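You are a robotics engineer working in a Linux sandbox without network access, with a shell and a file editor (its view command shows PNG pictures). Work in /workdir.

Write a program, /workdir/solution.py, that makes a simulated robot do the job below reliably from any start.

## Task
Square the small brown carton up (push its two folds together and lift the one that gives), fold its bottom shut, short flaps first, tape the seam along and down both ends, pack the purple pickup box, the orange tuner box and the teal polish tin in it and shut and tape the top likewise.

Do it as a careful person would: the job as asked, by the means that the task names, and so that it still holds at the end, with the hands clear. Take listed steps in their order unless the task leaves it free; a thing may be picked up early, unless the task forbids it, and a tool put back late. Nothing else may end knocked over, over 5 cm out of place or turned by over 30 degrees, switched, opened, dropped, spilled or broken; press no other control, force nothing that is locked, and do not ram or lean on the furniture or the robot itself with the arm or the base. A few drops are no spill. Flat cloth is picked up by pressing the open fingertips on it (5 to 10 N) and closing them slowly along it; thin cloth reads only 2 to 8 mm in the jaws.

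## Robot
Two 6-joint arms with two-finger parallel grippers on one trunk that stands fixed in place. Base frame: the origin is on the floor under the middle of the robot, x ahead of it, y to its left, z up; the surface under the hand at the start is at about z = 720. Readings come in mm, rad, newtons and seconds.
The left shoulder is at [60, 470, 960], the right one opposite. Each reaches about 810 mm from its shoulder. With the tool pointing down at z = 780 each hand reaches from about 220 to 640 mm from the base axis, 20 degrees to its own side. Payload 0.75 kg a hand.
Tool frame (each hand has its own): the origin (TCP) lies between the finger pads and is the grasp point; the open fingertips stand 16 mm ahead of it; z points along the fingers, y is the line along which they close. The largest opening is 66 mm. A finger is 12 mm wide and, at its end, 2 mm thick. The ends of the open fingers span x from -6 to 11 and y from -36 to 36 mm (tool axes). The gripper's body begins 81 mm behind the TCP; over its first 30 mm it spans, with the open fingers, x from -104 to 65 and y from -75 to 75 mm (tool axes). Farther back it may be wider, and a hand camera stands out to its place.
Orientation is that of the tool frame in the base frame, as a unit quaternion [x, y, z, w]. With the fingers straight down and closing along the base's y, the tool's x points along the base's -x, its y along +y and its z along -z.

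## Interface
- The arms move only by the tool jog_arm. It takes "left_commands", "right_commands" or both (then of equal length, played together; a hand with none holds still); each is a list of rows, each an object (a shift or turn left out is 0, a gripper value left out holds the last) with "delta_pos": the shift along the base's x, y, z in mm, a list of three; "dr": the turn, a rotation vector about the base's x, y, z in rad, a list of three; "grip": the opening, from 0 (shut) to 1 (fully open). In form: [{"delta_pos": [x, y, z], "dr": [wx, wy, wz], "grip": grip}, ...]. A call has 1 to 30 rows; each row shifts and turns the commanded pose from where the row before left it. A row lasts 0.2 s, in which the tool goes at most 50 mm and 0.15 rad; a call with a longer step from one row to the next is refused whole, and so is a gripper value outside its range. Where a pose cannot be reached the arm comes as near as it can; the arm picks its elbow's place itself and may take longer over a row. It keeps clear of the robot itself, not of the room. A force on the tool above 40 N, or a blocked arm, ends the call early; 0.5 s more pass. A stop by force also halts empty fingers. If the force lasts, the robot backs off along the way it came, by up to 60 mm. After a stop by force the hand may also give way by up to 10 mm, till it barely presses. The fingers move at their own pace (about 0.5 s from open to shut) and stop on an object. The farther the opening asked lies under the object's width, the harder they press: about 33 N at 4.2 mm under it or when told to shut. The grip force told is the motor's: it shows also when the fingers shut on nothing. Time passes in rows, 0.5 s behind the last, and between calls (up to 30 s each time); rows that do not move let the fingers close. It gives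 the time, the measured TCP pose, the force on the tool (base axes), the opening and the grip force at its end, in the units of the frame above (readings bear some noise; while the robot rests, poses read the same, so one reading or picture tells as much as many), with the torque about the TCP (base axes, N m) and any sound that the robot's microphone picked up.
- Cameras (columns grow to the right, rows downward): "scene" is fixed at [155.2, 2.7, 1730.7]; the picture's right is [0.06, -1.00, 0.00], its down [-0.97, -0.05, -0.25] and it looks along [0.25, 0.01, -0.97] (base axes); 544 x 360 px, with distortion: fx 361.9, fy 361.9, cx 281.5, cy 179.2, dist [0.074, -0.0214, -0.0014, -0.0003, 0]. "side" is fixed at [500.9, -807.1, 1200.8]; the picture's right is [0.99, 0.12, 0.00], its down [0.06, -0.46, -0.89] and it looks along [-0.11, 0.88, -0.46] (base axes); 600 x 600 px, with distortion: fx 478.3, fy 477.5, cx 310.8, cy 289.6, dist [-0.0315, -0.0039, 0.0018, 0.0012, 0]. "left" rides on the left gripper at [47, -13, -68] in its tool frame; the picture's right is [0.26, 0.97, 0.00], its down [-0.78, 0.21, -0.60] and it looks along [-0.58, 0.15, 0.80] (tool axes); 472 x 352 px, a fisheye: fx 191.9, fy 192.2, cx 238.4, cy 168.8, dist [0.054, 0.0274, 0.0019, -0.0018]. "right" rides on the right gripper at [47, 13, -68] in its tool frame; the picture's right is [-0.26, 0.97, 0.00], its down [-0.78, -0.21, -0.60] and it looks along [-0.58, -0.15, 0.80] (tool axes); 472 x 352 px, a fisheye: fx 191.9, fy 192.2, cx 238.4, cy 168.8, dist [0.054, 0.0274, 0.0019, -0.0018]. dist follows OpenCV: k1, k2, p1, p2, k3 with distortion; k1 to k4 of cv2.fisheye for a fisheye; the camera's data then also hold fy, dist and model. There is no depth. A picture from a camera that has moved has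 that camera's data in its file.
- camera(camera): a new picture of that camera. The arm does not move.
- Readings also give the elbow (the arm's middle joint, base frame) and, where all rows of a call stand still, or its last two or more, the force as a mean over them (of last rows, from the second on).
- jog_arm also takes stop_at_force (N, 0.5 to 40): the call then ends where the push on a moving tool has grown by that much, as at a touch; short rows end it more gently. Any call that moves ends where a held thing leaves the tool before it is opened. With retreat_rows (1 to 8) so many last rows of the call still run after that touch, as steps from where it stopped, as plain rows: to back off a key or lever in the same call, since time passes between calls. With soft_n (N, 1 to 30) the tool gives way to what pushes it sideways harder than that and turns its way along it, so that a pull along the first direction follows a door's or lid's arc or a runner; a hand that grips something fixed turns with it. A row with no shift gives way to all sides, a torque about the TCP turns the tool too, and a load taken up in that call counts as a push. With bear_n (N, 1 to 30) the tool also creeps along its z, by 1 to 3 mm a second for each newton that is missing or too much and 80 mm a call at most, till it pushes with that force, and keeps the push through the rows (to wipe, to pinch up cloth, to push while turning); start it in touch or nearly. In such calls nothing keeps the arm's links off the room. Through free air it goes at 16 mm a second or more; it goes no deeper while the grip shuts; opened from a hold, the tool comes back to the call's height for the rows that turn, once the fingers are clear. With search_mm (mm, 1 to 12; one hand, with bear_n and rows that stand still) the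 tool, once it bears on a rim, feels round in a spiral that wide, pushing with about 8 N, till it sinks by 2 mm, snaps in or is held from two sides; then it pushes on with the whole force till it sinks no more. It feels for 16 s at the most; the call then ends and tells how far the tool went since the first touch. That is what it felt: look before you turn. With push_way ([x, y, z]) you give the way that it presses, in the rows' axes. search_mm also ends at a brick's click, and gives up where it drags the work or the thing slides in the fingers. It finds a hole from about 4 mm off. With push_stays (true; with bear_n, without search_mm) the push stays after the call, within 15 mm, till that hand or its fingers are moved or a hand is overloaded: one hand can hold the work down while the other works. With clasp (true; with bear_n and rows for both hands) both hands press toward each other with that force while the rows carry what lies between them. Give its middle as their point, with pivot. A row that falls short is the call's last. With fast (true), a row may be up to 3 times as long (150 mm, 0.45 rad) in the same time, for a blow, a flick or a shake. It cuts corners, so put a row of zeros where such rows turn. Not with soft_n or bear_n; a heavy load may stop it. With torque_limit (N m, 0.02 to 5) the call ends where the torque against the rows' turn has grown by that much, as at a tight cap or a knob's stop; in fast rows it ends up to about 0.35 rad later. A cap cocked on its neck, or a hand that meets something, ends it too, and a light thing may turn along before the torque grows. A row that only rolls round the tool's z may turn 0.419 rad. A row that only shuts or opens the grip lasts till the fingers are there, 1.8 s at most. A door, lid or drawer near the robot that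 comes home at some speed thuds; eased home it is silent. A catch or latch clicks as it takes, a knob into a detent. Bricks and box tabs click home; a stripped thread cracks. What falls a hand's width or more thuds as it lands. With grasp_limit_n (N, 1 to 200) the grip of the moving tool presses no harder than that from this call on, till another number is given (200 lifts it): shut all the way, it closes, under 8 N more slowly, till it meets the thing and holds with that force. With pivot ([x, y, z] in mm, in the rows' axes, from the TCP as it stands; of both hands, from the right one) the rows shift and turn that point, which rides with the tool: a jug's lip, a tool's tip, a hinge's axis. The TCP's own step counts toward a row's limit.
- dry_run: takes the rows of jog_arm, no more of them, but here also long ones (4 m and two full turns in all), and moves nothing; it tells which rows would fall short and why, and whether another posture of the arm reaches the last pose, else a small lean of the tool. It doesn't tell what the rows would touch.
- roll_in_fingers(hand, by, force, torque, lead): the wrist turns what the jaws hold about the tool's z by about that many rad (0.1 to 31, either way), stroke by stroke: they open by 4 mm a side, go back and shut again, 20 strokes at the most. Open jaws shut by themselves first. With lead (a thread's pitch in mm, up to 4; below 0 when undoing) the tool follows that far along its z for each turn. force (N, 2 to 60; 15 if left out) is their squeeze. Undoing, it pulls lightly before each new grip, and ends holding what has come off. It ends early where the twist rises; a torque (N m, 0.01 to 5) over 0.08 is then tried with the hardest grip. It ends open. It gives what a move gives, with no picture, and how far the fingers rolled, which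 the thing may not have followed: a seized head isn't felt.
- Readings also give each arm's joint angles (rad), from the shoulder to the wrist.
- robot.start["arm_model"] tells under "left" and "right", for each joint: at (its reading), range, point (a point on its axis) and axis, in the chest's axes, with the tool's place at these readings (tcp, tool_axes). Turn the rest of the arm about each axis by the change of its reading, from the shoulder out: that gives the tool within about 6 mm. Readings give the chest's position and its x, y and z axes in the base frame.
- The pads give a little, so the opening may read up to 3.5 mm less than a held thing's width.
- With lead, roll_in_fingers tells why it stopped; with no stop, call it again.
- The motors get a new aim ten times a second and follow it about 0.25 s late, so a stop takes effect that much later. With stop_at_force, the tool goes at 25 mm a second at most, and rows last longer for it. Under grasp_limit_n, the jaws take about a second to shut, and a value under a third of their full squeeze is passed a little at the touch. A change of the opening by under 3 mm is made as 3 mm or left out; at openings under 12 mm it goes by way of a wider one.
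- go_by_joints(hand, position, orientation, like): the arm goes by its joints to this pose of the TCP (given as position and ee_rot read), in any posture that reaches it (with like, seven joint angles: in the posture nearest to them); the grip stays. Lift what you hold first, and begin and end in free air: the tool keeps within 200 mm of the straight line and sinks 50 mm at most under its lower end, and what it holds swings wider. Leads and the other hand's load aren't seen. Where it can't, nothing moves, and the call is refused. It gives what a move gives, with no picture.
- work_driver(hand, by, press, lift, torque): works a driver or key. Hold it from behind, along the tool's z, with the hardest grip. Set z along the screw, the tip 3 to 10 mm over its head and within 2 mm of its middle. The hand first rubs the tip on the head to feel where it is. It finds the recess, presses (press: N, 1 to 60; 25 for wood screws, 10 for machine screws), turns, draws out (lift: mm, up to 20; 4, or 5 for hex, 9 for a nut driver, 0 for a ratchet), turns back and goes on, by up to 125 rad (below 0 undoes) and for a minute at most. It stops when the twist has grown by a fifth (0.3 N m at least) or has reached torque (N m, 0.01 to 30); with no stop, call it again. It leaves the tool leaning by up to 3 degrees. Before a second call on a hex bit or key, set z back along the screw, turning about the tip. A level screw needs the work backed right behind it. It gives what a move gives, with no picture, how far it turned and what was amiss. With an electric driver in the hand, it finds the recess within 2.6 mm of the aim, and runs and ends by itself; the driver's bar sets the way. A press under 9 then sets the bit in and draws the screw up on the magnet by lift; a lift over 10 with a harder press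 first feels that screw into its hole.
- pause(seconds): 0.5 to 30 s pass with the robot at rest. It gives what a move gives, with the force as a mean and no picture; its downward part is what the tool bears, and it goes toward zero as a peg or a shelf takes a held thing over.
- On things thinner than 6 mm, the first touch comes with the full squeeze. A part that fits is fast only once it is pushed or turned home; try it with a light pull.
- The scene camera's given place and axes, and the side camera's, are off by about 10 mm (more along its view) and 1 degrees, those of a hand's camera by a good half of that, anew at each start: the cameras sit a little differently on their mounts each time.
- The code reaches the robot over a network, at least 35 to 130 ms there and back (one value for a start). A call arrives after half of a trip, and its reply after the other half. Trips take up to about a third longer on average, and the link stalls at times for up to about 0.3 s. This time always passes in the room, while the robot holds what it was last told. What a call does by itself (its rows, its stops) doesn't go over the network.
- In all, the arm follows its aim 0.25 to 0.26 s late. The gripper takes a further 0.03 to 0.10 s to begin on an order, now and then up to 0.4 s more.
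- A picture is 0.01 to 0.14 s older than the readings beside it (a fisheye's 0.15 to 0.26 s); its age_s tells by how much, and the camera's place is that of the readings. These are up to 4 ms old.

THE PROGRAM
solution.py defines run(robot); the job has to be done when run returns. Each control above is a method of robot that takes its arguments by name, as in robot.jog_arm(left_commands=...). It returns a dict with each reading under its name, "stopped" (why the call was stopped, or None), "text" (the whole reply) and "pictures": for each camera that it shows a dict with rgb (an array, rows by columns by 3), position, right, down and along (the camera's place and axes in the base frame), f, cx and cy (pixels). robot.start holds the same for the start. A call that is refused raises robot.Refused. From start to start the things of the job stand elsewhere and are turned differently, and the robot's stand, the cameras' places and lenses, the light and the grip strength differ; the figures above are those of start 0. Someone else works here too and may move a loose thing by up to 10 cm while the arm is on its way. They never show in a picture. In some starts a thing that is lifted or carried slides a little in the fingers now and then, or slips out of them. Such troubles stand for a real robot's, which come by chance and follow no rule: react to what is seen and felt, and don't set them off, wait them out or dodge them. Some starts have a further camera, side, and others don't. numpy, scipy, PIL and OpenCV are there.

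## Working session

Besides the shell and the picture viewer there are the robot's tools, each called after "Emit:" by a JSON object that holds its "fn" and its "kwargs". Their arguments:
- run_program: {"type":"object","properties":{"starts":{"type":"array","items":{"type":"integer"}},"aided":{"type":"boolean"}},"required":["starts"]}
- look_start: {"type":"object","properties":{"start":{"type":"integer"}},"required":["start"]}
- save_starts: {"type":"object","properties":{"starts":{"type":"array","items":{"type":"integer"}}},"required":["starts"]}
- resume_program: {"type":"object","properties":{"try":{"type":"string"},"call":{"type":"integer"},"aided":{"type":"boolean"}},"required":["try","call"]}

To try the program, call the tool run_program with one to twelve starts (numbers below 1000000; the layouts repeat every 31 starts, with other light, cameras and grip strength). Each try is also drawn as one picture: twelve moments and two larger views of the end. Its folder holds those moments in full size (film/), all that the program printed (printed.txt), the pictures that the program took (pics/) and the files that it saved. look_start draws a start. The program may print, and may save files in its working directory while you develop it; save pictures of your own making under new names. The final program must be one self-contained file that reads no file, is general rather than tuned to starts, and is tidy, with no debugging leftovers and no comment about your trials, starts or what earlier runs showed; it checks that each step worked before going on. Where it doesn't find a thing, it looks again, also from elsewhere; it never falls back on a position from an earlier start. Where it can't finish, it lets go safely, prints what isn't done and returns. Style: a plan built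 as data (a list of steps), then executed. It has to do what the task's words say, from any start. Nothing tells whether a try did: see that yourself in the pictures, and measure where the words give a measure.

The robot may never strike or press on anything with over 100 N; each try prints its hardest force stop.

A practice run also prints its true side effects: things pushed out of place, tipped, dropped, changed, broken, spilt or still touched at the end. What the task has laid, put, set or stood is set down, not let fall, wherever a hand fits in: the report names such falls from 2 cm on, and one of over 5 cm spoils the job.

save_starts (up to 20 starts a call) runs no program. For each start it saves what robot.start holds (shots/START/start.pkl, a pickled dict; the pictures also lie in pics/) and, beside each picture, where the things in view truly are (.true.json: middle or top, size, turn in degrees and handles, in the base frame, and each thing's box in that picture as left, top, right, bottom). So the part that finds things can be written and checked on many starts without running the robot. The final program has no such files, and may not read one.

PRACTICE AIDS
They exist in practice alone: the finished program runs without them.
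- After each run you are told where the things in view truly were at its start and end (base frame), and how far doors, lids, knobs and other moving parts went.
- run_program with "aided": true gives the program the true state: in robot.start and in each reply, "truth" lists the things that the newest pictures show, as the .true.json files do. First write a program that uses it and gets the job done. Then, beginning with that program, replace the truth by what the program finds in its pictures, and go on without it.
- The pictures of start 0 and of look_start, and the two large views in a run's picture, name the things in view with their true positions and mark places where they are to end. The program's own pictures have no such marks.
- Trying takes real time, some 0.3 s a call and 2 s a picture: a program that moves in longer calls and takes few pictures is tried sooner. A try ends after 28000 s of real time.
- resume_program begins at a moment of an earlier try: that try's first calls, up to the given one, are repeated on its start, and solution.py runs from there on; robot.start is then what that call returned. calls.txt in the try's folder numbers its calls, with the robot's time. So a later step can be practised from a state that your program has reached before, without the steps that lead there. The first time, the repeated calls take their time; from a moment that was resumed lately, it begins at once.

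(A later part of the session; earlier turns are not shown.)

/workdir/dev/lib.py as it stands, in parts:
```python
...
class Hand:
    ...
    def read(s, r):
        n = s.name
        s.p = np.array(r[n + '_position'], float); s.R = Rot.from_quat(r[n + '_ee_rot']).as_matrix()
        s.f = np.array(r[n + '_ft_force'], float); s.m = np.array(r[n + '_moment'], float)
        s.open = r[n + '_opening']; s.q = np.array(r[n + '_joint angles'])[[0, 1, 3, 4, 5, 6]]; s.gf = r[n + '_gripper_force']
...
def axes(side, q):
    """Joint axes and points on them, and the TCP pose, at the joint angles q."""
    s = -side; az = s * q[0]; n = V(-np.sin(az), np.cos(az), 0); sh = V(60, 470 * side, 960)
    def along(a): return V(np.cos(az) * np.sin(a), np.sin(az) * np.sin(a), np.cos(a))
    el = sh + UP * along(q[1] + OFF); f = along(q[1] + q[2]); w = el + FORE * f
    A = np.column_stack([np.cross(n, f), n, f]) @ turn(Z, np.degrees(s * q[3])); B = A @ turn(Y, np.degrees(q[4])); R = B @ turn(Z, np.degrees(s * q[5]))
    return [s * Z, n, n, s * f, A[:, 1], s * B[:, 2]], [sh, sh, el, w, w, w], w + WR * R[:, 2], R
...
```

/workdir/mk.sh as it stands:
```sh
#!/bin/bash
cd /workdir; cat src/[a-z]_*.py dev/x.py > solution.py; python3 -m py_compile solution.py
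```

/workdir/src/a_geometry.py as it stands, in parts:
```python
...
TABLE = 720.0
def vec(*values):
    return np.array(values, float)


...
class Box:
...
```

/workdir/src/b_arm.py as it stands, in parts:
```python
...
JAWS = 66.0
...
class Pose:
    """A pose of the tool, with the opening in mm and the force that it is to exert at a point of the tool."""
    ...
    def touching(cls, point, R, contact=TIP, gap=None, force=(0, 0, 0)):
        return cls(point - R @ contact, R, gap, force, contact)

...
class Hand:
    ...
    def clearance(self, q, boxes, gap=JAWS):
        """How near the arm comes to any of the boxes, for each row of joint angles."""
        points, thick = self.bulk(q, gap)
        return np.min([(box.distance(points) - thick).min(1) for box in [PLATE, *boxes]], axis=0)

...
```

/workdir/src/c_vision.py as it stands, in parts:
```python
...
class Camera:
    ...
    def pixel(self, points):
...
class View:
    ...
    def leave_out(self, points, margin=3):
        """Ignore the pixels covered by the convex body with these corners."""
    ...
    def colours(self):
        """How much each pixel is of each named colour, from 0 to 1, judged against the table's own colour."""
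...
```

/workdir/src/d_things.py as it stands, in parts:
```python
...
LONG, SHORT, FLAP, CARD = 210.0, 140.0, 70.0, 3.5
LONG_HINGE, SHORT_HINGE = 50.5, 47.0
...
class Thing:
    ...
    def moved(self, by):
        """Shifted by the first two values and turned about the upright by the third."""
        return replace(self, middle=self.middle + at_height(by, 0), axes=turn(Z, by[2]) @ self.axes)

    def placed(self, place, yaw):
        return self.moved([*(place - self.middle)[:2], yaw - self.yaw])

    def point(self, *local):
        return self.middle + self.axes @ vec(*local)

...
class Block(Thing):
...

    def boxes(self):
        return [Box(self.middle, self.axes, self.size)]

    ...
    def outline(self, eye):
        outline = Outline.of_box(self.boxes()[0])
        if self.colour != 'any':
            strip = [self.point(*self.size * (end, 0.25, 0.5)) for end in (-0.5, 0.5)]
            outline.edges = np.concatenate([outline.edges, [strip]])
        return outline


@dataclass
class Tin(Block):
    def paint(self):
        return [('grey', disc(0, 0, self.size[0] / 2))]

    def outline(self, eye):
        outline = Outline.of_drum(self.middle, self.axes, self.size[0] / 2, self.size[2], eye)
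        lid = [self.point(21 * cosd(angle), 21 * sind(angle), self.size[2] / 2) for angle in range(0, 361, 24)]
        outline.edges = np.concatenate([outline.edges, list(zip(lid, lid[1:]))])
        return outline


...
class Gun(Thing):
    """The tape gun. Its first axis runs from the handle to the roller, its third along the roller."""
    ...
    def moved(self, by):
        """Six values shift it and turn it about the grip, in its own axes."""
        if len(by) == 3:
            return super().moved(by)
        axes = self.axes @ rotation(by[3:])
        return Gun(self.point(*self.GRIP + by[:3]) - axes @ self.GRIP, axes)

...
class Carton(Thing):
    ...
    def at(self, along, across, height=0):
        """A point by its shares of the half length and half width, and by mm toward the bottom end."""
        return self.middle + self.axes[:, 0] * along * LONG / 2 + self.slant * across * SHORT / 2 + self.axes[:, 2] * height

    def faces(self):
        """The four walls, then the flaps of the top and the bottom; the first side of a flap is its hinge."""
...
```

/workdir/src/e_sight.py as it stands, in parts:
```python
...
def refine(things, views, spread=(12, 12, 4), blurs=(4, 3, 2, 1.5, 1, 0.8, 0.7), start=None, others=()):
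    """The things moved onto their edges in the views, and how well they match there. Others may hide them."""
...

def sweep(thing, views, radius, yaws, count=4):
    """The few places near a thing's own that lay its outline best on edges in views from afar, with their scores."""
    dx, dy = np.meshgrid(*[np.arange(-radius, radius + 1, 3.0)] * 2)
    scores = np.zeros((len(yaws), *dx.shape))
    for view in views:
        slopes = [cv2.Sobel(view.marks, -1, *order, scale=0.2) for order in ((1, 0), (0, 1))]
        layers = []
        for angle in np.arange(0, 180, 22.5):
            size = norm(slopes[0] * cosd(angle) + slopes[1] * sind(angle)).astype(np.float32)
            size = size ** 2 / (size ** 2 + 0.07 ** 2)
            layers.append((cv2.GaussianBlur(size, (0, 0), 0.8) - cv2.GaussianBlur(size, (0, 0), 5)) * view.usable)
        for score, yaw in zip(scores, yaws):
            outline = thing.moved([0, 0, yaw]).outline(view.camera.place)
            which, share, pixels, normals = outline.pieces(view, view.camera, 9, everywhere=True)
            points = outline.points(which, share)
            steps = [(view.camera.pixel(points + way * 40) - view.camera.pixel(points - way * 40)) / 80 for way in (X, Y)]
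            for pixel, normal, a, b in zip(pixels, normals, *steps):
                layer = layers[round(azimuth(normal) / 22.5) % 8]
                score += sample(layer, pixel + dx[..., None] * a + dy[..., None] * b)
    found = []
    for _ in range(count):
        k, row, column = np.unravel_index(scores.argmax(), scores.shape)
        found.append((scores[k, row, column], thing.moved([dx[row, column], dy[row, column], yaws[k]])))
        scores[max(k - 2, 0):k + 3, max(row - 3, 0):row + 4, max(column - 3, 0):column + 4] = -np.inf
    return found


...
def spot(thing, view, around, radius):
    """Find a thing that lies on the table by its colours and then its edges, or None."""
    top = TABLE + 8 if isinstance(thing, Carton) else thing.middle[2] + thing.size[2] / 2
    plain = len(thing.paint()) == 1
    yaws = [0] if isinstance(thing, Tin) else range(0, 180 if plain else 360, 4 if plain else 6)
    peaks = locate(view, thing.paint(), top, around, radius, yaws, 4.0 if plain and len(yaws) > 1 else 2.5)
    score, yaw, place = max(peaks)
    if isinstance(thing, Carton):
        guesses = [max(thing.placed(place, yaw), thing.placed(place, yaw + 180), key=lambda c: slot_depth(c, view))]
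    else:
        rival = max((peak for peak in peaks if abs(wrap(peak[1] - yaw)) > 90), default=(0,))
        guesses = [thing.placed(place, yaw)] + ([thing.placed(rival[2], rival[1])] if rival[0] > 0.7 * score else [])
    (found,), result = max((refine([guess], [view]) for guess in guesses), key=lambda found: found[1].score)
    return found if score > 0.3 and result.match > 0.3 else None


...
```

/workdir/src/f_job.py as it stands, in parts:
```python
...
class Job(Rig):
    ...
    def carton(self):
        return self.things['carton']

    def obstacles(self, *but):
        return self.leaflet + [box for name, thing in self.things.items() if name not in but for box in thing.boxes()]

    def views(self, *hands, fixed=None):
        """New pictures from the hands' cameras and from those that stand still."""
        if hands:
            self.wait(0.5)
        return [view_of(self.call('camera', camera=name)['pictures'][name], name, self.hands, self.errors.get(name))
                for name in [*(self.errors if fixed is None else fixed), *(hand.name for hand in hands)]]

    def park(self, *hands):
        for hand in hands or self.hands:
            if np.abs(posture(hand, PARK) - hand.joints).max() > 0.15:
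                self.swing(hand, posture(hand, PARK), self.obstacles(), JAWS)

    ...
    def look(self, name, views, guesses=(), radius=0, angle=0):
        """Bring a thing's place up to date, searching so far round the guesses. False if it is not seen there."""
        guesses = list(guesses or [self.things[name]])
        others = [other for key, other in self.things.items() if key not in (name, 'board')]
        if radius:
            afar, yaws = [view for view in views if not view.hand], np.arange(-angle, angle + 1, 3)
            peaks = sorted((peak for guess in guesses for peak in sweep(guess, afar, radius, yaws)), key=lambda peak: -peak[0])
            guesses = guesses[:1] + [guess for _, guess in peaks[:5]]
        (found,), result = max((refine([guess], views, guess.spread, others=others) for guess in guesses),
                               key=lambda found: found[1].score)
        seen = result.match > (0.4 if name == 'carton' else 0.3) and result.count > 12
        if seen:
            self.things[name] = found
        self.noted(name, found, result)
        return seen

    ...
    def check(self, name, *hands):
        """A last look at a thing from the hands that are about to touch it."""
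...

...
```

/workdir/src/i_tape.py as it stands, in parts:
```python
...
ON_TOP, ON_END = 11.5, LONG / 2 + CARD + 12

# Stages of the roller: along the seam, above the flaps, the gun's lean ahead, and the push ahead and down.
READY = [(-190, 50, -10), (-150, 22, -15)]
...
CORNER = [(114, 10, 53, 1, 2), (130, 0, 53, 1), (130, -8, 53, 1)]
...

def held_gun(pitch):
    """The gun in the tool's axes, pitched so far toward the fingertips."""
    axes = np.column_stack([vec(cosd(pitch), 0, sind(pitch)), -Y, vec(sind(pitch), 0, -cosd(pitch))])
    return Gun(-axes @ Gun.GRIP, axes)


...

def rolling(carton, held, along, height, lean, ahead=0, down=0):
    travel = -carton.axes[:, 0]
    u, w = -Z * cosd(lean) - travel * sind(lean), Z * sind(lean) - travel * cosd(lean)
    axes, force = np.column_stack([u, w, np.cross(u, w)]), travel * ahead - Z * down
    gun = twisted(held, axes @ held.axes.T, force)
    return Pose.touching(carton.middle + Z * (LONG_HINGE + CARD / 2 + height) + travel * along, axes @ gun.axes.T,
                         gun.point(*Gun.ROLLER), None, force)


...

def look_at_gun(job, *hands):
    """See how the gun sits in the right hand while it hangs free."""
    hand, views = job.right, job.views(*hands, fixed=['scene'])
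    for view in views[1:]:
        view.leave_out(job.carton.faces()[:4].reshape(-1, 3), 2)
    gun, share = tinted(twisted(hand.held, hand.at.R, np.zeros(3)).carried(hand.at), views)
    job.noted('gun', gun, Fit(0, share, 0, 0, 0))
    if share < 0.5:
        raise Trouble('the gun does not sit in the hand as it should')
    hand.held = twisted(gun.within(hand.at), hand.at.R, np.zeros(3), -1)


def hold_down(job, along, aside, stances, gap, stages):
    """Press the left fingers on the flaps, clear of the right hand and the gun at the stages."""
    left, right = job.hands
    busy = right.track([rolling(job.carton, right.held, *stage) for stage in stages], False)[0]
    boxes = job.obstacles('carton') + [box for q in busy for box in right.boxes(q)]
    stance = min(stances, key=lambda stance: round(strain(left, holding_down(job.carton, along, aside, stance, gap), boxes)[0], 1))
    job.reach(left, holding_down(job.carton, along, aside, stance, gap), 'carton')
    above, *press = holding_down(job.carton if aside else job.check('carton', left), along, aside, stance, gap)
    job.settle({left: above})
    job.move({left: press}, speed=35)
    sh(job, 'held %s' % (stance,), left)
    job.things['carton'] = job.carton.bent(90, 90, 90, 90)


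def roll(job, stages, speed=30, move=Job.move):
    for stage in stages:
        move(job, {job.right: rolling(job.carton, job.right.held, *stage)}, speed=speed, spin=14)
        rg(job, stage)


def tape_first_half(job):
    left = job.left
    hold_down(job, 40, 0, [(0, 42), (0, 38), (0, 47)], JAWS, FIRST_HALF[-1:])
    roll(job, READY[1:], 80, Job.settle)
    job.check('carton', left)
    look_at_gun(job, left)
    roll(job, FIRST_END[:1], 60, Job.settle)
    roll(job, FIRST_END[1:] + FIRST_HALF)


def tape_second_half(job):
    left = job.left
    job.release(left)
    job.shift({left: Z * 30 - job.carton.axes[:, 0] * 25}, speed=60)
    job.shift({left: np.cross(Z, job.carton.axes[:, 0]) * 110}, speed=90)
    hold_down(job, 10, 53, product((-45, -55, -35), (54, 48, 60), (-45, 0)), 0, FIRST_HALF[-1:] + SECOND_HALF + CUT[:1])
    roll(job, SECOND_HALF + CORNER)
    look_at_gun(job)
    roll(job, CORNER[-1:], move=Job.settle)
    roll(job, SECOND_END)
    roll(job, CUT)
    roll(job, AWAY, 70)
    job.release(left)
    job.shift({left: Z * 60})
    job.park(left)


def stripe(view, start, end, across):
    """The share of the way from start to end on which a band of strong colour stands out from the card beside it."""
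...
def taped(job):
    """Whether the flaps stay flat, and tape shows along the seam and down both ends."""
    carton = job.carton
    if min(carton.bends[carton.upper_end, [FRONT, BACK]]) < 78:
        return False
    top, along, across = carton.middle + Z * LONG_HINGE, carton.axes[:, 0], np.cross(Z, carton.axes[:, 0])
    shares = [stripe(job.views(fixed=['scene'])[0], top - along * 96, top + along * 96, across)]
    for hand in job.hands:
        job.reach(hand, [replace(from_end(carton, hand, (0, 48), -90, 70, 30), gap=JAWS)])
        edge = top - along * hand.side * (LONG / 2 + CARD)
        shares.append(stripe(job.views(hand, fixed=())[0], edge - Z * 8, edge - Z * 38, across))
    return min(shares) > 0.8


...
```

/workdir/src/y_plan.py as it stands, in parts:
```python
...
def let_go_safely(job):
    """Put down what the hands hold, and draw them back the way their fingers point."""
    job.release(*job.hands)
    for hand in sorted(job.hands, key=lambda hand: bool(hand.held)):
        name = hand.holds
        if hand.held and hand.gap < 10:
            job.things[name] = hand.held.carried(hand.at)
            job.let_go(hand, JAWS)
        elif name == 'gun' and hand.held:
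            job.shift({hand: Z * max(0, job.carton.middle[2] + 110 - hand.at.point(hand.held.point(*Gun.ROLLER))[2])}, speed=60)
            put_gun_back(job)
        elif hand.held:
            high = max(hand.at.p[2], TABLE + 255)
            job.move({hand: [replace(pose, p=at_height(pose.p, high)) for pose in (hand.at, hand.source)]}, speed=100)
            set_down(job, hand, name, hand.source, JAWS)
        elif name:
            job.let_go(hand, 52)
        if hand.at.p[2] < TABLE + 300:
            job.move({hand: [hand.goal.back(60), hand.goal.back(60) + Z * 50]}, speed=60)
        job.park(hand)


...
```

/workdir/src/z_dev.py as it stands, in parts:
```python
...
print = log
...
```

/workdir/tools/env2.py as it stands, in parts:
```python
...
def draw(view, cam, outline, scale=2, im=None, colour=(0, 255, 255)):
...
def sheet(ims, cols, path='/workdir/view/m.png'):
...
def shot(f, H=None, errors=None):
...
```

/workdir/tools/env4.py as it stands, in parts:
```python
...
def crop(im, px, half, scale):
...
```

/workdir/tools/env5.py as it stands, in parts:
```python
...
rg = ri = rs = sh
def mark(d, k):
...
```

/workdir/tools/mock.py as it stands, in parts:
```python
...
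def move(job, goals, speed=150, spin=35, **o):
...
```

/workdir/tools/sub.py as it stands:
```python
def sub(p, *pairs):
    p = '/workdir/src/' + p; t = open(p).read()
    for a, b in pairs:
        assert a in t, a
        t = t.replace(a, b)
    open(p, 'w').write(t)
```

View /workdir/view/m.png

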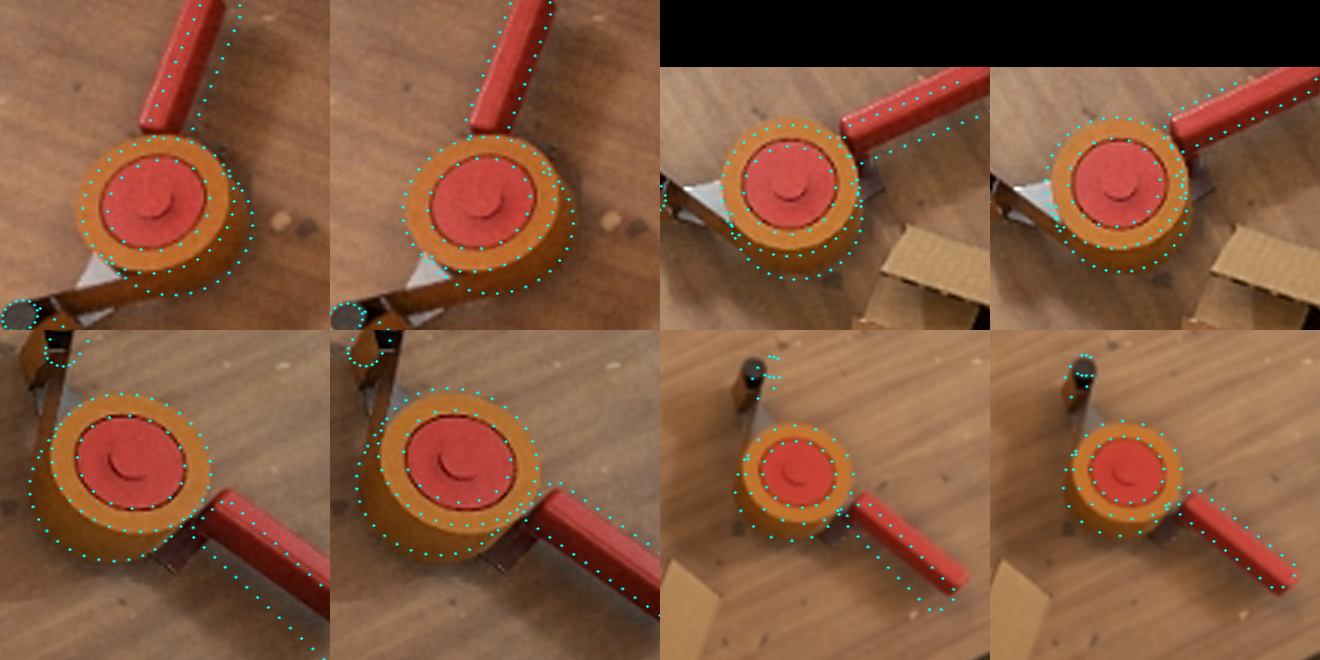

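```bash
cd /workdir; cat > /tmp/e.py <<'E'
exec(open('/workdir/tools/sub.py').read())
t = open('/workdir/src/i_tape.py').read()
a, b = t.index('# Stages of the roller'), t.index('def held_gun')
t = t[:a] + '''# Stages of the roller: along the seam, above the flaps, the gun's lean ahead, the push ahead and down, and how far it
# is aimed to the far side to make up for the gun's twisting in the jaws.
READY = [(-190, 50, -10), (-150, 22, -15), (-140, -56, -15)]
FIRST_END = [(-ON_END, -56, -15, 4, 0, 2), (-ON_END, -56, -15, 8, 0, 5), (-ON_END, -4, -15, 8, 0, 9)]
FIRST_CORNER = [(-ON_END, -4, -14, 0, 0, 2), (-ON_END, 24, -10, 0, 0, -4), (-87, 24, -6, 0, 0, -5)]
FIRST_HALF = [(-87, ON_TOP, -6, 0, 5, -5), (-60, ON_TOP, 0, 1, 5), (-12, ON_TOP, 0, 1, 5), (-12, ON_TOP, 0, 0, 5)]
SECOND_HALF = [(40, ON_TOP, 10, 1, 6), (70, ON_TOP, 28, 2, 6), (88, ON_TOP, 45, 1, 6, 2), (108, ON_TOP, 53, 1, 6, 3)]
SECOND_CORNER = [(120, 13, 53, 0, 1, 3), (138, 8, 53, 0, 0, 3), (138, -12, 53, 0, 0, 3)]
SECOND_END = [(ON_END, -12, 54, -4, 0, 7), (ON_END, -12, 54, -8, 0, 11), (ON_END, -35, 54, -8, 1, 15), (ON_END, -62, 48, -8, 1, 17)]
CUT = [(ON_END, -62, 41, -7, 0, 16), (ON_END, -61, 34, -7, 0, 16), (ON_END + 3, -60, 26, -6, 0, 14)]
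AWAY = [(160, -50, 25), (160, 60, 20)]


''' + t[b:]
open('/workdir/src/i_tape.py', 'w').write(t)
sub('i_tape.py',
 ("ahead=0, down=0):", "ahead=0, down=0, aside=0):"),
 ("""    return Pose.touching(carton.middle + Z * (LONG_HINGE + CARD / 2 + height) + travel * along, axes @ gun.axes.T,
                         gun.point(*Gun.ROLLER), None, force)""",
  """    point = carton.middle + Z * (LONG_HINGE + CARD / 2 + height) + travel * along + np.cross(travel, Z) * aside
    return Pose.touching(point, axes @ gun.axes.T, gun.point(*Gun.ROLLER), None, force)"""),
 ('''def look_at_gun(job, *hands):''', '''def look_at_gun(job):'''),
 ("job.views(*hands, fixed=['scene'])", "job.views(job.left, fixed=['scene'])"),
 ("""    for view in views[1:]:
        view.leave_out(job.carton.faces()[:4].reshape(-1, 3), 2)
""", """    views[1].leave_out(job.carton.faces()[:4].reshape(-1, 3), 2)
"""),
 ('''def roll(job, stages, speed=30, move=Job.move):
    for stage in stages:
        move(job, {job.right: rolling(job.carton, job.right.held, *stage)}, speed=speed, spin=14)
        rg(job, stage)
''', '''def roll(job, stages, speed=30, move=Job.move):
    for stage in stages:
        move(job, {job.right: rolling(job.carton, job.right.held, *stage)}, speed=speed, spin=14)
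        rg(job, stage)


def roll_end(job, stages):
    """Press the tape on along an end wall; again a little to one side if it is not heard to come off the roll."""
    for aside in (0, 9, -9):
        shifted = [(*stage[:5], stage[5] + aside) for stage in stages]
        roll(job, [stages[-1][:3], stages[0][:3]] * bool(aside) + shifted[:2])
        job.sounds = ''
        roll(job, shifted[2:])
        if 'rip' in job.sounds:
            break
'''),
 ("""    left = job.left
    hold_down(job, 40, 0, [(0, 42), (0, 38), (0, 47)], JAWS, FIRST_HALF[-1:])
    roll(job, READY[1:], 80, Job.settle)
    job.check('carton', left)
    look_at_gun(job, left)
    roll(job, FIRST_END[:1], 60, Job.settle)
    roll(job, FIRST_END[1:] + FIRST_HALF)
""", """    left, right = job.hands
    hold_down(job, 40, 0, [(0, 42), (0, 38), (0, 47)], JAWS, FIRST_HALF[-1:])
    roll(job, READY[1:2], 80, Job.settle)
    job.check('carton', left)
    look_at_gun(job)
    roll(job, READY[2:], 60, Job.settle)
    roll(job, FIRST_END[:1])
    early = np.clip(3 + right.miss @ job.carton.axes[:, 0], -16, 16)
    right.held = right.held.moved([0, -early, 0, 0, 0, 0])
    roll_end(job, FIRST_END)
    roll(job, FIRST_CORNER[:-1])
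    roll(job, FIRST_CORNER[-1:], move=Job.settle)
    roll(job, FIRST_HALF)
"""),
 ("""    roll(job, SECOND_HALF + CORNER)
    look_at_gun(job)
    roll(job, CORNER[-1:], move=Job.settle)
    roll(job, SECOND_END)
""", """    roll(job, SECOND_HALF + SECOND_CORNER[:-1])
    roll(job, SECOND_CORNER[-1:], move=Job.settle)
    roll_end(job, SECOND_END)
"""),
 ("""        shares.append(stripe(job.views(hand, fixed=())[0], edge - Z * 8, edge - Z * 38, across))
""", """        shares.append(stripe(job.views(hand, fixed=())[0], edge - Z * 8, edge - Z * 44, across))
    job.park()
"""))
sub('d_things.py',
 ("""    def point(self, *local):
        return self.middle""", """    def rivals(self):
        \"\"\"Poses from which to fit the thing, where edges near its own may mislead.\"\"\"
        return [self]

    def point(self, *local):
        return self.middle"""),
 ("""    def boxes(self):
        return [Box(self.point(*middle), self.axes""", """    def rivals(self):
        turned = [self.moved([0, 0, angle]) for angle in (0, 5, -5, 10, -10)]
        return [gun.moved([*(self.point(*self.ROLL) - gun.point(*self.ROLL))[:2], 0]) for gun in turned]

    def boxes(self):
        return [Box(self.point(*middle), self.axes"""))
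sub('e_sight.py', ("max((refine([guess], [view]) for guess in guesses), key=lambda found: found[1].score)", "best_fit(guesses, [view])"),
 ("def sweep(thing", '''def best_fit(guesses, views, others=()):
    fits = (refine([rival], views, rival.spread, others=others) for guess in guesses for rival in guess.rivals())
    return max(fits, key=lambda found: found[1].score)


def sweep(thing'''))
sub('f_job.py', ("""max((refine([guess], views, guess.spread, others=others) for guess in guesses),
                               key=lambda found: found[1].score)""", "best_fit(guesses, views, others)"))
sub('y_plan.py', ("        if hand.at.p[2] < TABLE + 300:\n", "        if hand.clearance(hand.joints[None], job.obstacles())[0] < 25:\n"))
E
python3 /tmp/e.py; cat > tools/t_gun2.py <<'E'
exec(open('/workdir/tools/env5.py').read())
for D in sorted(_g.glob('/workdir/runs/07[68]*')):
    try: job = mark(D.split('/')[-1], 1)
    except StopIteration: continue
    fs = sorted(_g.glob(D + '/s*_scene.pkl')); f = fs[1]; n = int(f.split('/s')[-1][:4]); v, t = shot(f, None, job.errors); V = [v] + [shot(g, None, job.errors)[0] for g in _g.glob(D + '/s%04d_side.pkl' % (n + 1))]
    T = t['red tape gun']; true = job.things['gun'].placed(vec(*T['centre']) + job.shift0, T['yaw']); o = []
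    def err(g): return '%s' % np.r_[(g.point(*Gun.GRIP) - true.point(*Gun.GRIP))[:2], g.yaw - true.yaw].round()
    g = spot(job.things['gun'], v, vec(400, -480, 0), 240); (g2,), r = best_fit([g], V)
    o += [err(job.things['gun']), 'spot', err(g), 'both', err(g2), 'm%.2f' % r.match]
    T = t['teal polish tin']; true = job.things['tin'].placed(vec(*T['centre']) + job.shift0, 0); g = spot(job.things['tin'], v, vec(420, 200, 0), 330); (g2,), r = best_fit([g], V)
    print(D[-11:], *o, '| tin', (g.middle - true.middle)[:2].round(), (g2.middle - true.middle)[:2].round(), 'm%.2f' % r.match)
E
python3 tools/t_gun2.py
```

```text
076_start32 [-3. 12. -3.] spot [-2.  2. -0.] both [-2.  1.  0.] m0.71 | tin [-1. -1.] [-2. -1.] m0.56
076_start36 [-2. -2.  0.] spot [-1.  2.  0.] both [-2. -2.  0.] m0.66 | tin [-94. 170.] [-94. 172.] m0.42
076_start38 [-1. -3.  1.] spot [-3.  4. -1.] both [-1. -3.  1.] m0.56 | tin [ 1. -2.] [ 1. -2.] m0.51
076_start40 [-5.  4. -1.] spot [-5.  3. -0.] both [-5.  4. -1.] m0.65 | tin [ -9. -25.] [ -8. -26.] m0.35
076_start48 [-13.  12.  -9.] spot [-6.  2. -0.] both [-5.  1. -0.] m0.74 | tin [-4. -3.] [ 1. -1.] m0.47
076_start53 [-12.  11.  -8.] spot [-4.  2. -0.] both [-6.  2. -0.] m0.64 | tin [ 1. -3.] [ 3. -1.] m0.50
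078_start32 [-3. 11. -3.] spot [-2.  2. -0.] both [-2.  1.  0.] m0.70 | tin [-1. -1.] [-1. -1.] m0.56
078_start36 [-2. -2.  0.] spot [-1.  2.  1.] both [-2. -2.  0.] m0.65 | tin [-95. 170.] [-95. 172.] m0.42
078_start38 [-1. 13. -4.] spot [-3.  4. -1.] both [-1. -4.  0.] m0.55 | tin [ 1. -2.] [ 1. -2.] m0.51
078_start40 [-5.  4. -1.] spot [-5.  3. -0.] both [-5.  4. -1.] m0.64 | tin [ -9. -25.] [ -8. -25.] m0.34
078_start48 [-12.  12.  -9.] spot [-6.  2. -0.] both [-5.  1. -0.] m0.72 | tin [-4. -3.] [ 0. -1.] m0.45
078_start53 [-12.  11.  -8.] spot [-4.  2. -0.] both [-6.  2. -0.] m0.63 | tin [ 0. -2.] [ 3. -1.] m0.50
```

```bash
cd /workdir; sed -n '/ == 6 /,$p' runs/078_start40/log.txt | cut -c1-170 | grep -vE "look carton" | tail -42; cat src/j_pack.py | sed -n '75,223p'
```

```text
641 astride r e[-1 -2 1] f[-1 -2 1] o66 in [26 2 14] C [-236 20] z [720.0, 760.0] tilt 0 dy2 C[407 -198] d-55 
642 held r e[0 -1 1] f[-2 -4 3] o54 in [26 2 14] C [-237 21] z [720.0, 760.0] tilt 0 dy2 C[407 -198] d-55 
646 over r e[-1 0 -3] f[1 0 -3] o54 in [24 1 16] C [49 6] z [900.0, 959.0] tilt 20 dy1 C[407 -198] d-55 
649 low r e[0 2 1] f[-2 -2 -1] o54 in [25 2 16] C [59 8] z [737.0, 795.0] tilt 20 dy1 C[407 -198] d-55 
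652 down r e[2 -1 5] f[-2 -2 -2] o54 in [24 2 16] C [58 13] z [735.0, 792.0] tilt 20 dy1 C[407 -198] d-55 
653 open r e[3 -1 7] f[-1 -2 0] o66 in [34 5 32] C [64 12] z [727.0, 767.0] tilt 0 dy1 C[405 -197] d-56 
659  look purple m0.59 n40 err [-1 -1 0]
659 == 8 pack the orange box t1219
663  look orange m0.80 n93 err [4 -1 -2]
663  spot [295 10 230] (180, -12, 0) 0.00 0.56
668  look orange m0.69 n160 err [4 -1 -1]
670  look orange m0.58 n72 err [4 0 -1]
674 astride l e[-1 -1 0] f[1 0 1] o66 in [-1 1 15] C [-271 279] z [729.0, 774.0] tilt 0 dy1 C[405 -197] d-56 
675 held l e[-2 0 -2] f[-2 2 2] o50 in [-2 0 13] C [-271 279] z [729.0, 774.0] tilt 0 dy1 C[405 -197] d-56 
678 low l e[1 0 -1] f[-1 3 -2] o50 in [-1 1 11] C [-232 23] z [731.0, 780.0] tilt 2 dy1 C[405 -197] d-56 
681 down l e[2 -2 3] f[-3 4 0] o50 in [-1 2 11] C [-227 24] z [720.0, 765.0] tilt 0 dy0 C[405 -197] d-56 
682 open l e[2 -2 3] f[1 -2 0] o66 in [-2 2 11] C [-227 24] z [720.0, 765.0] tilt 0 dy0 C[405 -197] d-56 
688  look orange m0.74 n101 err [2 1 0]
693  look orange m0.68 n164 err [2 1 -1]
695  look orange m0.49 n105 err [2 1 -1]
698 astride r e[1 -1 -1] f[-1 -2 1] o66 in [27 2 14] C [-227 24] z [720.0, 765.0] tilt 0 dy1 C[405 -197] d-56 
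699 held r e[1 0 -1] f[-2 -3 3] o49 in [29 2 13] C [-227 24] z [720.0, 765.0] tilt 0 dy1 C[405 -197] d-56 
703 over r e[0 0 0] f[0 0 -4] o49 in [28 0 16] C [-51 5] z [902.0, 963.0] tilt 20 dy1 C[405 -197] d-56 
706 low r e[1 1 -1] f[-2 -1 0] o49 in [29 2 15] C [-64 5] z [736.0, 797.0] tilt 20 dy1 C[405 -197] d-56 
709 down r e[5 2 2] f[-3 -3 2] o49 in [30 2 16] C [-62 13] z [730.0, 790.0] tilt 20 dy1 C[406 -197] d-55 
710 open r e[6 3 2] f[-2 -2 2] o62 in [33 1 26] C [-66 14] z [727.0, 772.0] tilt 0 dy1 C[405 -197] d-56 
716  look orange m0.81 n41 err [0 0 -1]
716 == 9 pack the tin t1294
720  look tin m0.20 n99 err [-11 -24 0]
720  spot [295 45 0] (0, 0, 0) 0.00 0.00
725  look tin m0.16 n155 err [-11 -24 0]
725 pack the tin: the tin has moved
725 TROUBLE [('pack', 2150), ('pass_on', 2126), ('pick', 2069), ('check', 1273)] [(586, 'purple pickup box'), (653, 'purple pickup box')]
730  l e[1 -2 -1] f[-2 2 0] r e[-5 4 0] f[2 0 0] C[405 -197 772] d-56 th87 B[90 0 0 90]
739  look tin m0.21 n99 err [-11 -23 0]
739  spot [295 45 0] (0, 0, 0) 0.00 0.00
744  look tin m0.16 n155 err [-10 -25 0]
744 pack the tin: the tin has moved
744 TROUBLE [('pack', 2150), ('pass_on', 2126), ('pick', 2069), ('check', 1273)] [(586, 'purple pickup box'), (653, 'purple pickup box')]
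749  l e[0 -1 0] f[-2 1 1] r e[-5 4 1] f[0 0 0] C[405 -197 772] d-56 th87 B[90 0 0 90]
752 FAILED Trouble('gave up') [] [(586, 'purple pickup box'), (653, 'purple pickup box')]
757  l e[1 0 8] f[2 1 2] r e[-5 4 2] f[1 -1 0] C[405 -197 772] d-56 th87


def holding(held, thing):
    """The hand's pose that brings the thing in it to this place."""
    R = thing.axes @ held.axes.T
    return Pose(thing.middle - R @ held.middle, R)


def sides_of(thing):
    return range(0, 360, 20 if isinstance(thing, Tin) else 180)


def packing_grip(thing, side):
    """The hand has to keep to the carton's far wall, so it takes a box off its middle."""
    return astride(thing, side, 20, -5 if isinstance(thing, Tin) else 20, -1)


def stowing(carton, held, grip, along):
    """From the grip into the carton, so far along it. Near an end the hand leans, to stay clear of the short flap."""
    far, lean = heading(carton.yaw + 90), 20 * np.sign(along) * (abs(along) > 30)
    end = Pose(carton.middle + carton.axes[:, 0] * along + far * 26, turn(far, -lean) @ aim(carton.yaw + 90, 20))
    end = end + Z * (FLOOR - held.carried(end).boxes()[0].corners()[:, 2].min())
    inward, high = carton.axes[:, 0] * -lean * 0.6, TABLE + 255
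    return [replace(grip, p=at_height(grip.p, high), gap=None), replace(end, p=at_height(end.p + inward, high)),
            end + (Z * 60 + inward), end]


def carrying_effort(job, hand, name, grip, path):
    """The cost of taking the thing by the grip and going along the path."""
    return (strain(hand, [grip.back(65), grip, *path], job.obstacles(name, 'carton', *(other for other in SLOTS if packed(job, other))))[0]
            + lack(hand.clearance(hand.joints_near(grip, hand.joints)[None], [hull_of(job.carton)])[0], 25))


def hull_of(carton):
    return Box(carton.middle + Z * FLAP / 2, carton.axes, vec(LONG, SHORT, 2 * LONG_HINGE + FLAP) + 2 * CARD)


def best_packing(job, name, thing):
    """The least cost at which the right hand packs the thing from where it is, and the side from which it grips."""
    def cost(side):
        grip = packing_grip(thing, side)
        return carrying_effort(job, job.right, name, grip, stowing(job.carton, thing.within(grip), grip, SLOTS[name]))

    outward = azimuth(thing.middle - job.right.shoulder) - thing.yaw
    side = min(sides_of(thing), key=lambda side: abs(wrap(side - outward)))
    return cost(side), side


def pick(job, hand, name, gripping, force, lean=0):
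    """Take a box or the tin, after a last look with the hand's own camera. Leaning pads bring it into line with them."""
    job.check(name, hand)
    job.look(name, job.views(hand, fixed=()))
    thing = job.things[name]
    level = gripping(thing)
    grip = leaning(level, lean)
    job.settle({hand: grip.back(32)}, within=1.5, speed=70)
    job.move({hand: grip}, speed=40)
    ri(job, 'astride', hand, name)
    if hand.miss[2] > 7:
        raise Trouble(f'a finger has landed on the {name}')
    job.grasp(hand, name, thing.size[1] - 6, thing.size[1] + 4, force)
    held, hand.source = job.things.pop(name).within(hand.at), hand.at
    hand.held = replace(held, middle=held.middle * (1, 0, 1), axes=thing.within(level).axes)
    ri(job, 'held', hand, name)


def set_down(job, hand, name, end, gap):
    job.settle({hand: end + Z * 12}, speed=60)
    ri(job, 'low', hand, name)
    if not job.touch(hand, -Z, 12):
        raise Trouble(f'the {name} does not touch down')
    job.shift({hand: -Z * 3}, speed=15)
    ri(job, 'down', hand, name)
    thing = hand.held.carried(hand.at)
    job.things[name] = replace(thing, middle=at_height(thing.middle, TABLE + thing.size[2] / 2), axes=turn(Z, thing.yaw))
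    job.let_go(hand, gap)
    ri(job, 'open', hand, name)


def pass_on(job, name):
    """The left hand sets the thing on a free spot of the table, turned as the right hand needs it."""
    def placed(x, y, yaw):
        return replace(thing, middle=vec(x, y, TABLE + thing.size[2] / 2), axes=turn(Z, yaw))

    def path(grip, held, goal):
        return [replace(grip + Z * 62, gap=None), holding(held, goal) + Z * 75, holding(held, goal)]

    def spot_cost(values):
        goal = placed(*values)
        return (best_packing(job, name, goal)[0] + carrying_effort(job, hand, name, astride(goal, 180, 0), [])
                + lack(room_for(goal, [PLATE, hull_of(job.carton), *job.obstacles(name, 'carton')]), 25))

    def cost(choice):
        yaw, side, tilt, lean = choice
        level = astride(thing, side, tilt)
        grip, goal = leaning(level, lean), placed(x, y, yaw)
        return (carrying_effort(job, hand, name, grip, path(grip, thing.within(level), goal))
                + abs(tilt) / 200 + abs(lean) / 30 + abs(wrap(yaw - thing.yaw)) / 3000)

    hand, thing = job.left, job.things[name]
    least, (x, y, yaw) = minimise(spot_cost, range(250, 440, 45), range(-60, 100, 35), (50, 75))
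    yaws, leans = (range(0, 360, 60), [0]) if isinstance(thing, Tin) else ((yaw, yaw + 180), (0, 6, -6, 12, -12))
    yaw, side, tilt, lean = choice = min(product(yaws, sides_of(thing), (0, 12, -12, 24, -24), leans), key=cost)
    log('  spot', np.round([x, y, yaw]), choice[1:], '%.2f %.2f' % (least, cost(choice)))
    level = astride(thing, side, tilt)
    grip = leaning(level, lean)
    job.reach(hand, [grip.back(65), grip, *path(grip, thing.within(level), placed(x, y, yaw))], name, 'carton')
    pick(job, hand, name, lambda thing: astride(thing, side, tilt), 14, lean)
    *over, end = path(hand.goal, hand.held, placed(x, y, yaw))
    job.move({hand: over}, speed=120)
    set_down(job, hand, name, end, JAWS)
    job.shift({hand: Z * 60}, speed=90)
    job.find_again(name)


def packed(job, name):
    return hull_of(job.carton).distance(job.things[name].middle) < -15


def free_slot(job, name):
    """How far along the carton the thing is to go: the boxes to the ends, the tin midway between them."""
    boxes = [job.things[other] for other in SLOTS if SLOTS[other] and other != name]
    return SLOTS[name] or np.mean([(box.middle - job.carton.middle) @ job.carton.axes[:, 0] for box in boxes])


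def pack(job, name):
    hand = job.right
    if packed(job, name):
        return
    bring(job, *PACKING)
    if best_packing(job, name, job.find_again(name))[0] > 0.9:
        pass_on(job, name)
    thing, along = job.things[name], free_slot(job, name)
    side = best_packing(job, name, thing)[1]
    grip = packing_grip(thing, side)
    job.reach(hand, [grip.back(65), grip, *stowing(job.carton, thing.within(grip), grip, along)], 'carton', *SLOTS)
    pick(job, hand, name, lambda thing: packing_grip(thing, side), 200)
    high, over, inside, end = stowing(job.carton, hand.held, hand.goal, along)
    job.move({hand: [high, over]}, speed=120)
    job.settle({hand: over + -Z * 20})
    ri(job, 'over', hand, name)
    job.move({hand: inside}, speed=60)
    set_down(job, hand, name, end, min(JAWS, thing.size[1] + 12))
    job.move({hand: [inside, over]}, speed=70)
    job.things[name].middle[2] += FLOOR - TABLE
    job.see('carton')
    job.see(name)
    if not packed(job, name):
        raise Trouble(f'the {name} is not in the carton')
```

```bash
cd /workdir; cat > /tmp/t.py <<'E'
exec(open('/workdir/tools/env5.py').read())
ims = []
for d in ('078_start40', '078_start48'):
    job = mark(d, 1); D = '/workdir/runs/' + d
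    for cam in ('scene', 'side'):
        f = sorted(_g.glob(D + '/s*_%s.pkl' % cam))[1]
        v, t = shot(f, None, job.errors); T = t['teal polish tin']; g = job.things['tin']; true = g.placed(vec(*T['centre']) + job.shift0, 0)
        im = draw(v, v.camera, g.outline(v.camera.place), 4); ims.append(crop(im, v.camera.pixel(true.middle), 110, 4))
        if cam == 'scene': ims.append(crop(cv2.resize((np.dstack([v.colours()['grey']] * 3) * 255).astype(np.uint8), None, fx=4, fy=4), v.camera.pixel(true.middle), 110, 4))
sheet(ims, 6)
E
python3 /tmp/t.py
```

```text
(no output)
```

View /workdir/view/m.png

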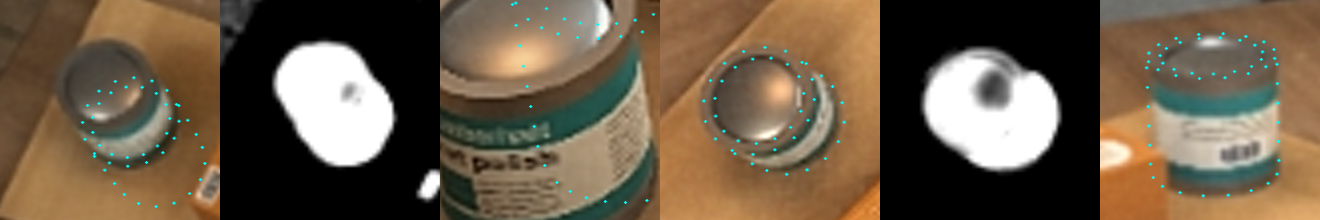

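```bash
cd /workdir; cat > /tmp/e.py <<'E'
exec(open('/workdir/tools/sub.py').read())
sub('d_things.py', ("""class Tin(Block):
""", """class Tin(Block):
    def rivals(self):
        return [self.moved([x, y, 0]) for x, y in product((0, -12, 12), repeat=2)]

"""))
sub('e_sight.py', ("thing.middle[2] + thing.size[2] / 2\n    plain", "thing.middle[2] + thing.size[2] / 2 * (not isinstance(thing, Tin))\n    plain"))
E
python3 /tmp/e.py; sed -i "s/g = spot(job.things\['tin'\], v, vec(420, 200, 0), 330);/job.spot_in(v, 'tin', job.things['tin'], vec(420, 200, 0), 330); g = job.things['tin'];/" tools/t_gun2.py; python3 tools/t_gun2.py | tail -6 | sed 's/ \[.*|//'; A=5 B=6 python3 tools/mock.py 1 5 7; ./mk.sh
```

```text
078_start32 tin [-1. -1.] [-1. -1.] m0.56
078_start36 tin [-2. -0.] [-3. -1.] m0.57
078_start38 tin [ 1. -2.] [ 1. -2.] m0.51
078_start40 tin [ 5. -1.] [ 5. -1.] m0.64
078_start48 tin [ 1. -1.] [ 1. -1.] m0.54
078_start53 tin [ 1. -2.] [ 3. -1.] m0.51Traceback (most recent call last):
  File "/workdir/tools/mock.py", line 64, in <module>
    M.what = str(PLAN.index((what, do, *a))); log('==', what); do(job, *a); ts.append(int(M.t))
                                                               ~~^^^^^^^^^
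  File "/workdir/src/i_tape.py", line 232, in tape
    tape_first_half(job)
    ~~~~~~~~~~~~~~~^^^^^
  File "/workdir/src/i_tape.py", line 173, in tape_first_half
    look_at_gun(job)
    ~~~~~~~~~~~^^^^^
  File "/workdir/src/i_tape.py", line 129, in look_at_gun
    views[1].leave_out(job.carton.faces()[:4].reshape(-1, 3), 2)
    ~~~~~^^^
IndexError: list index out of range
```

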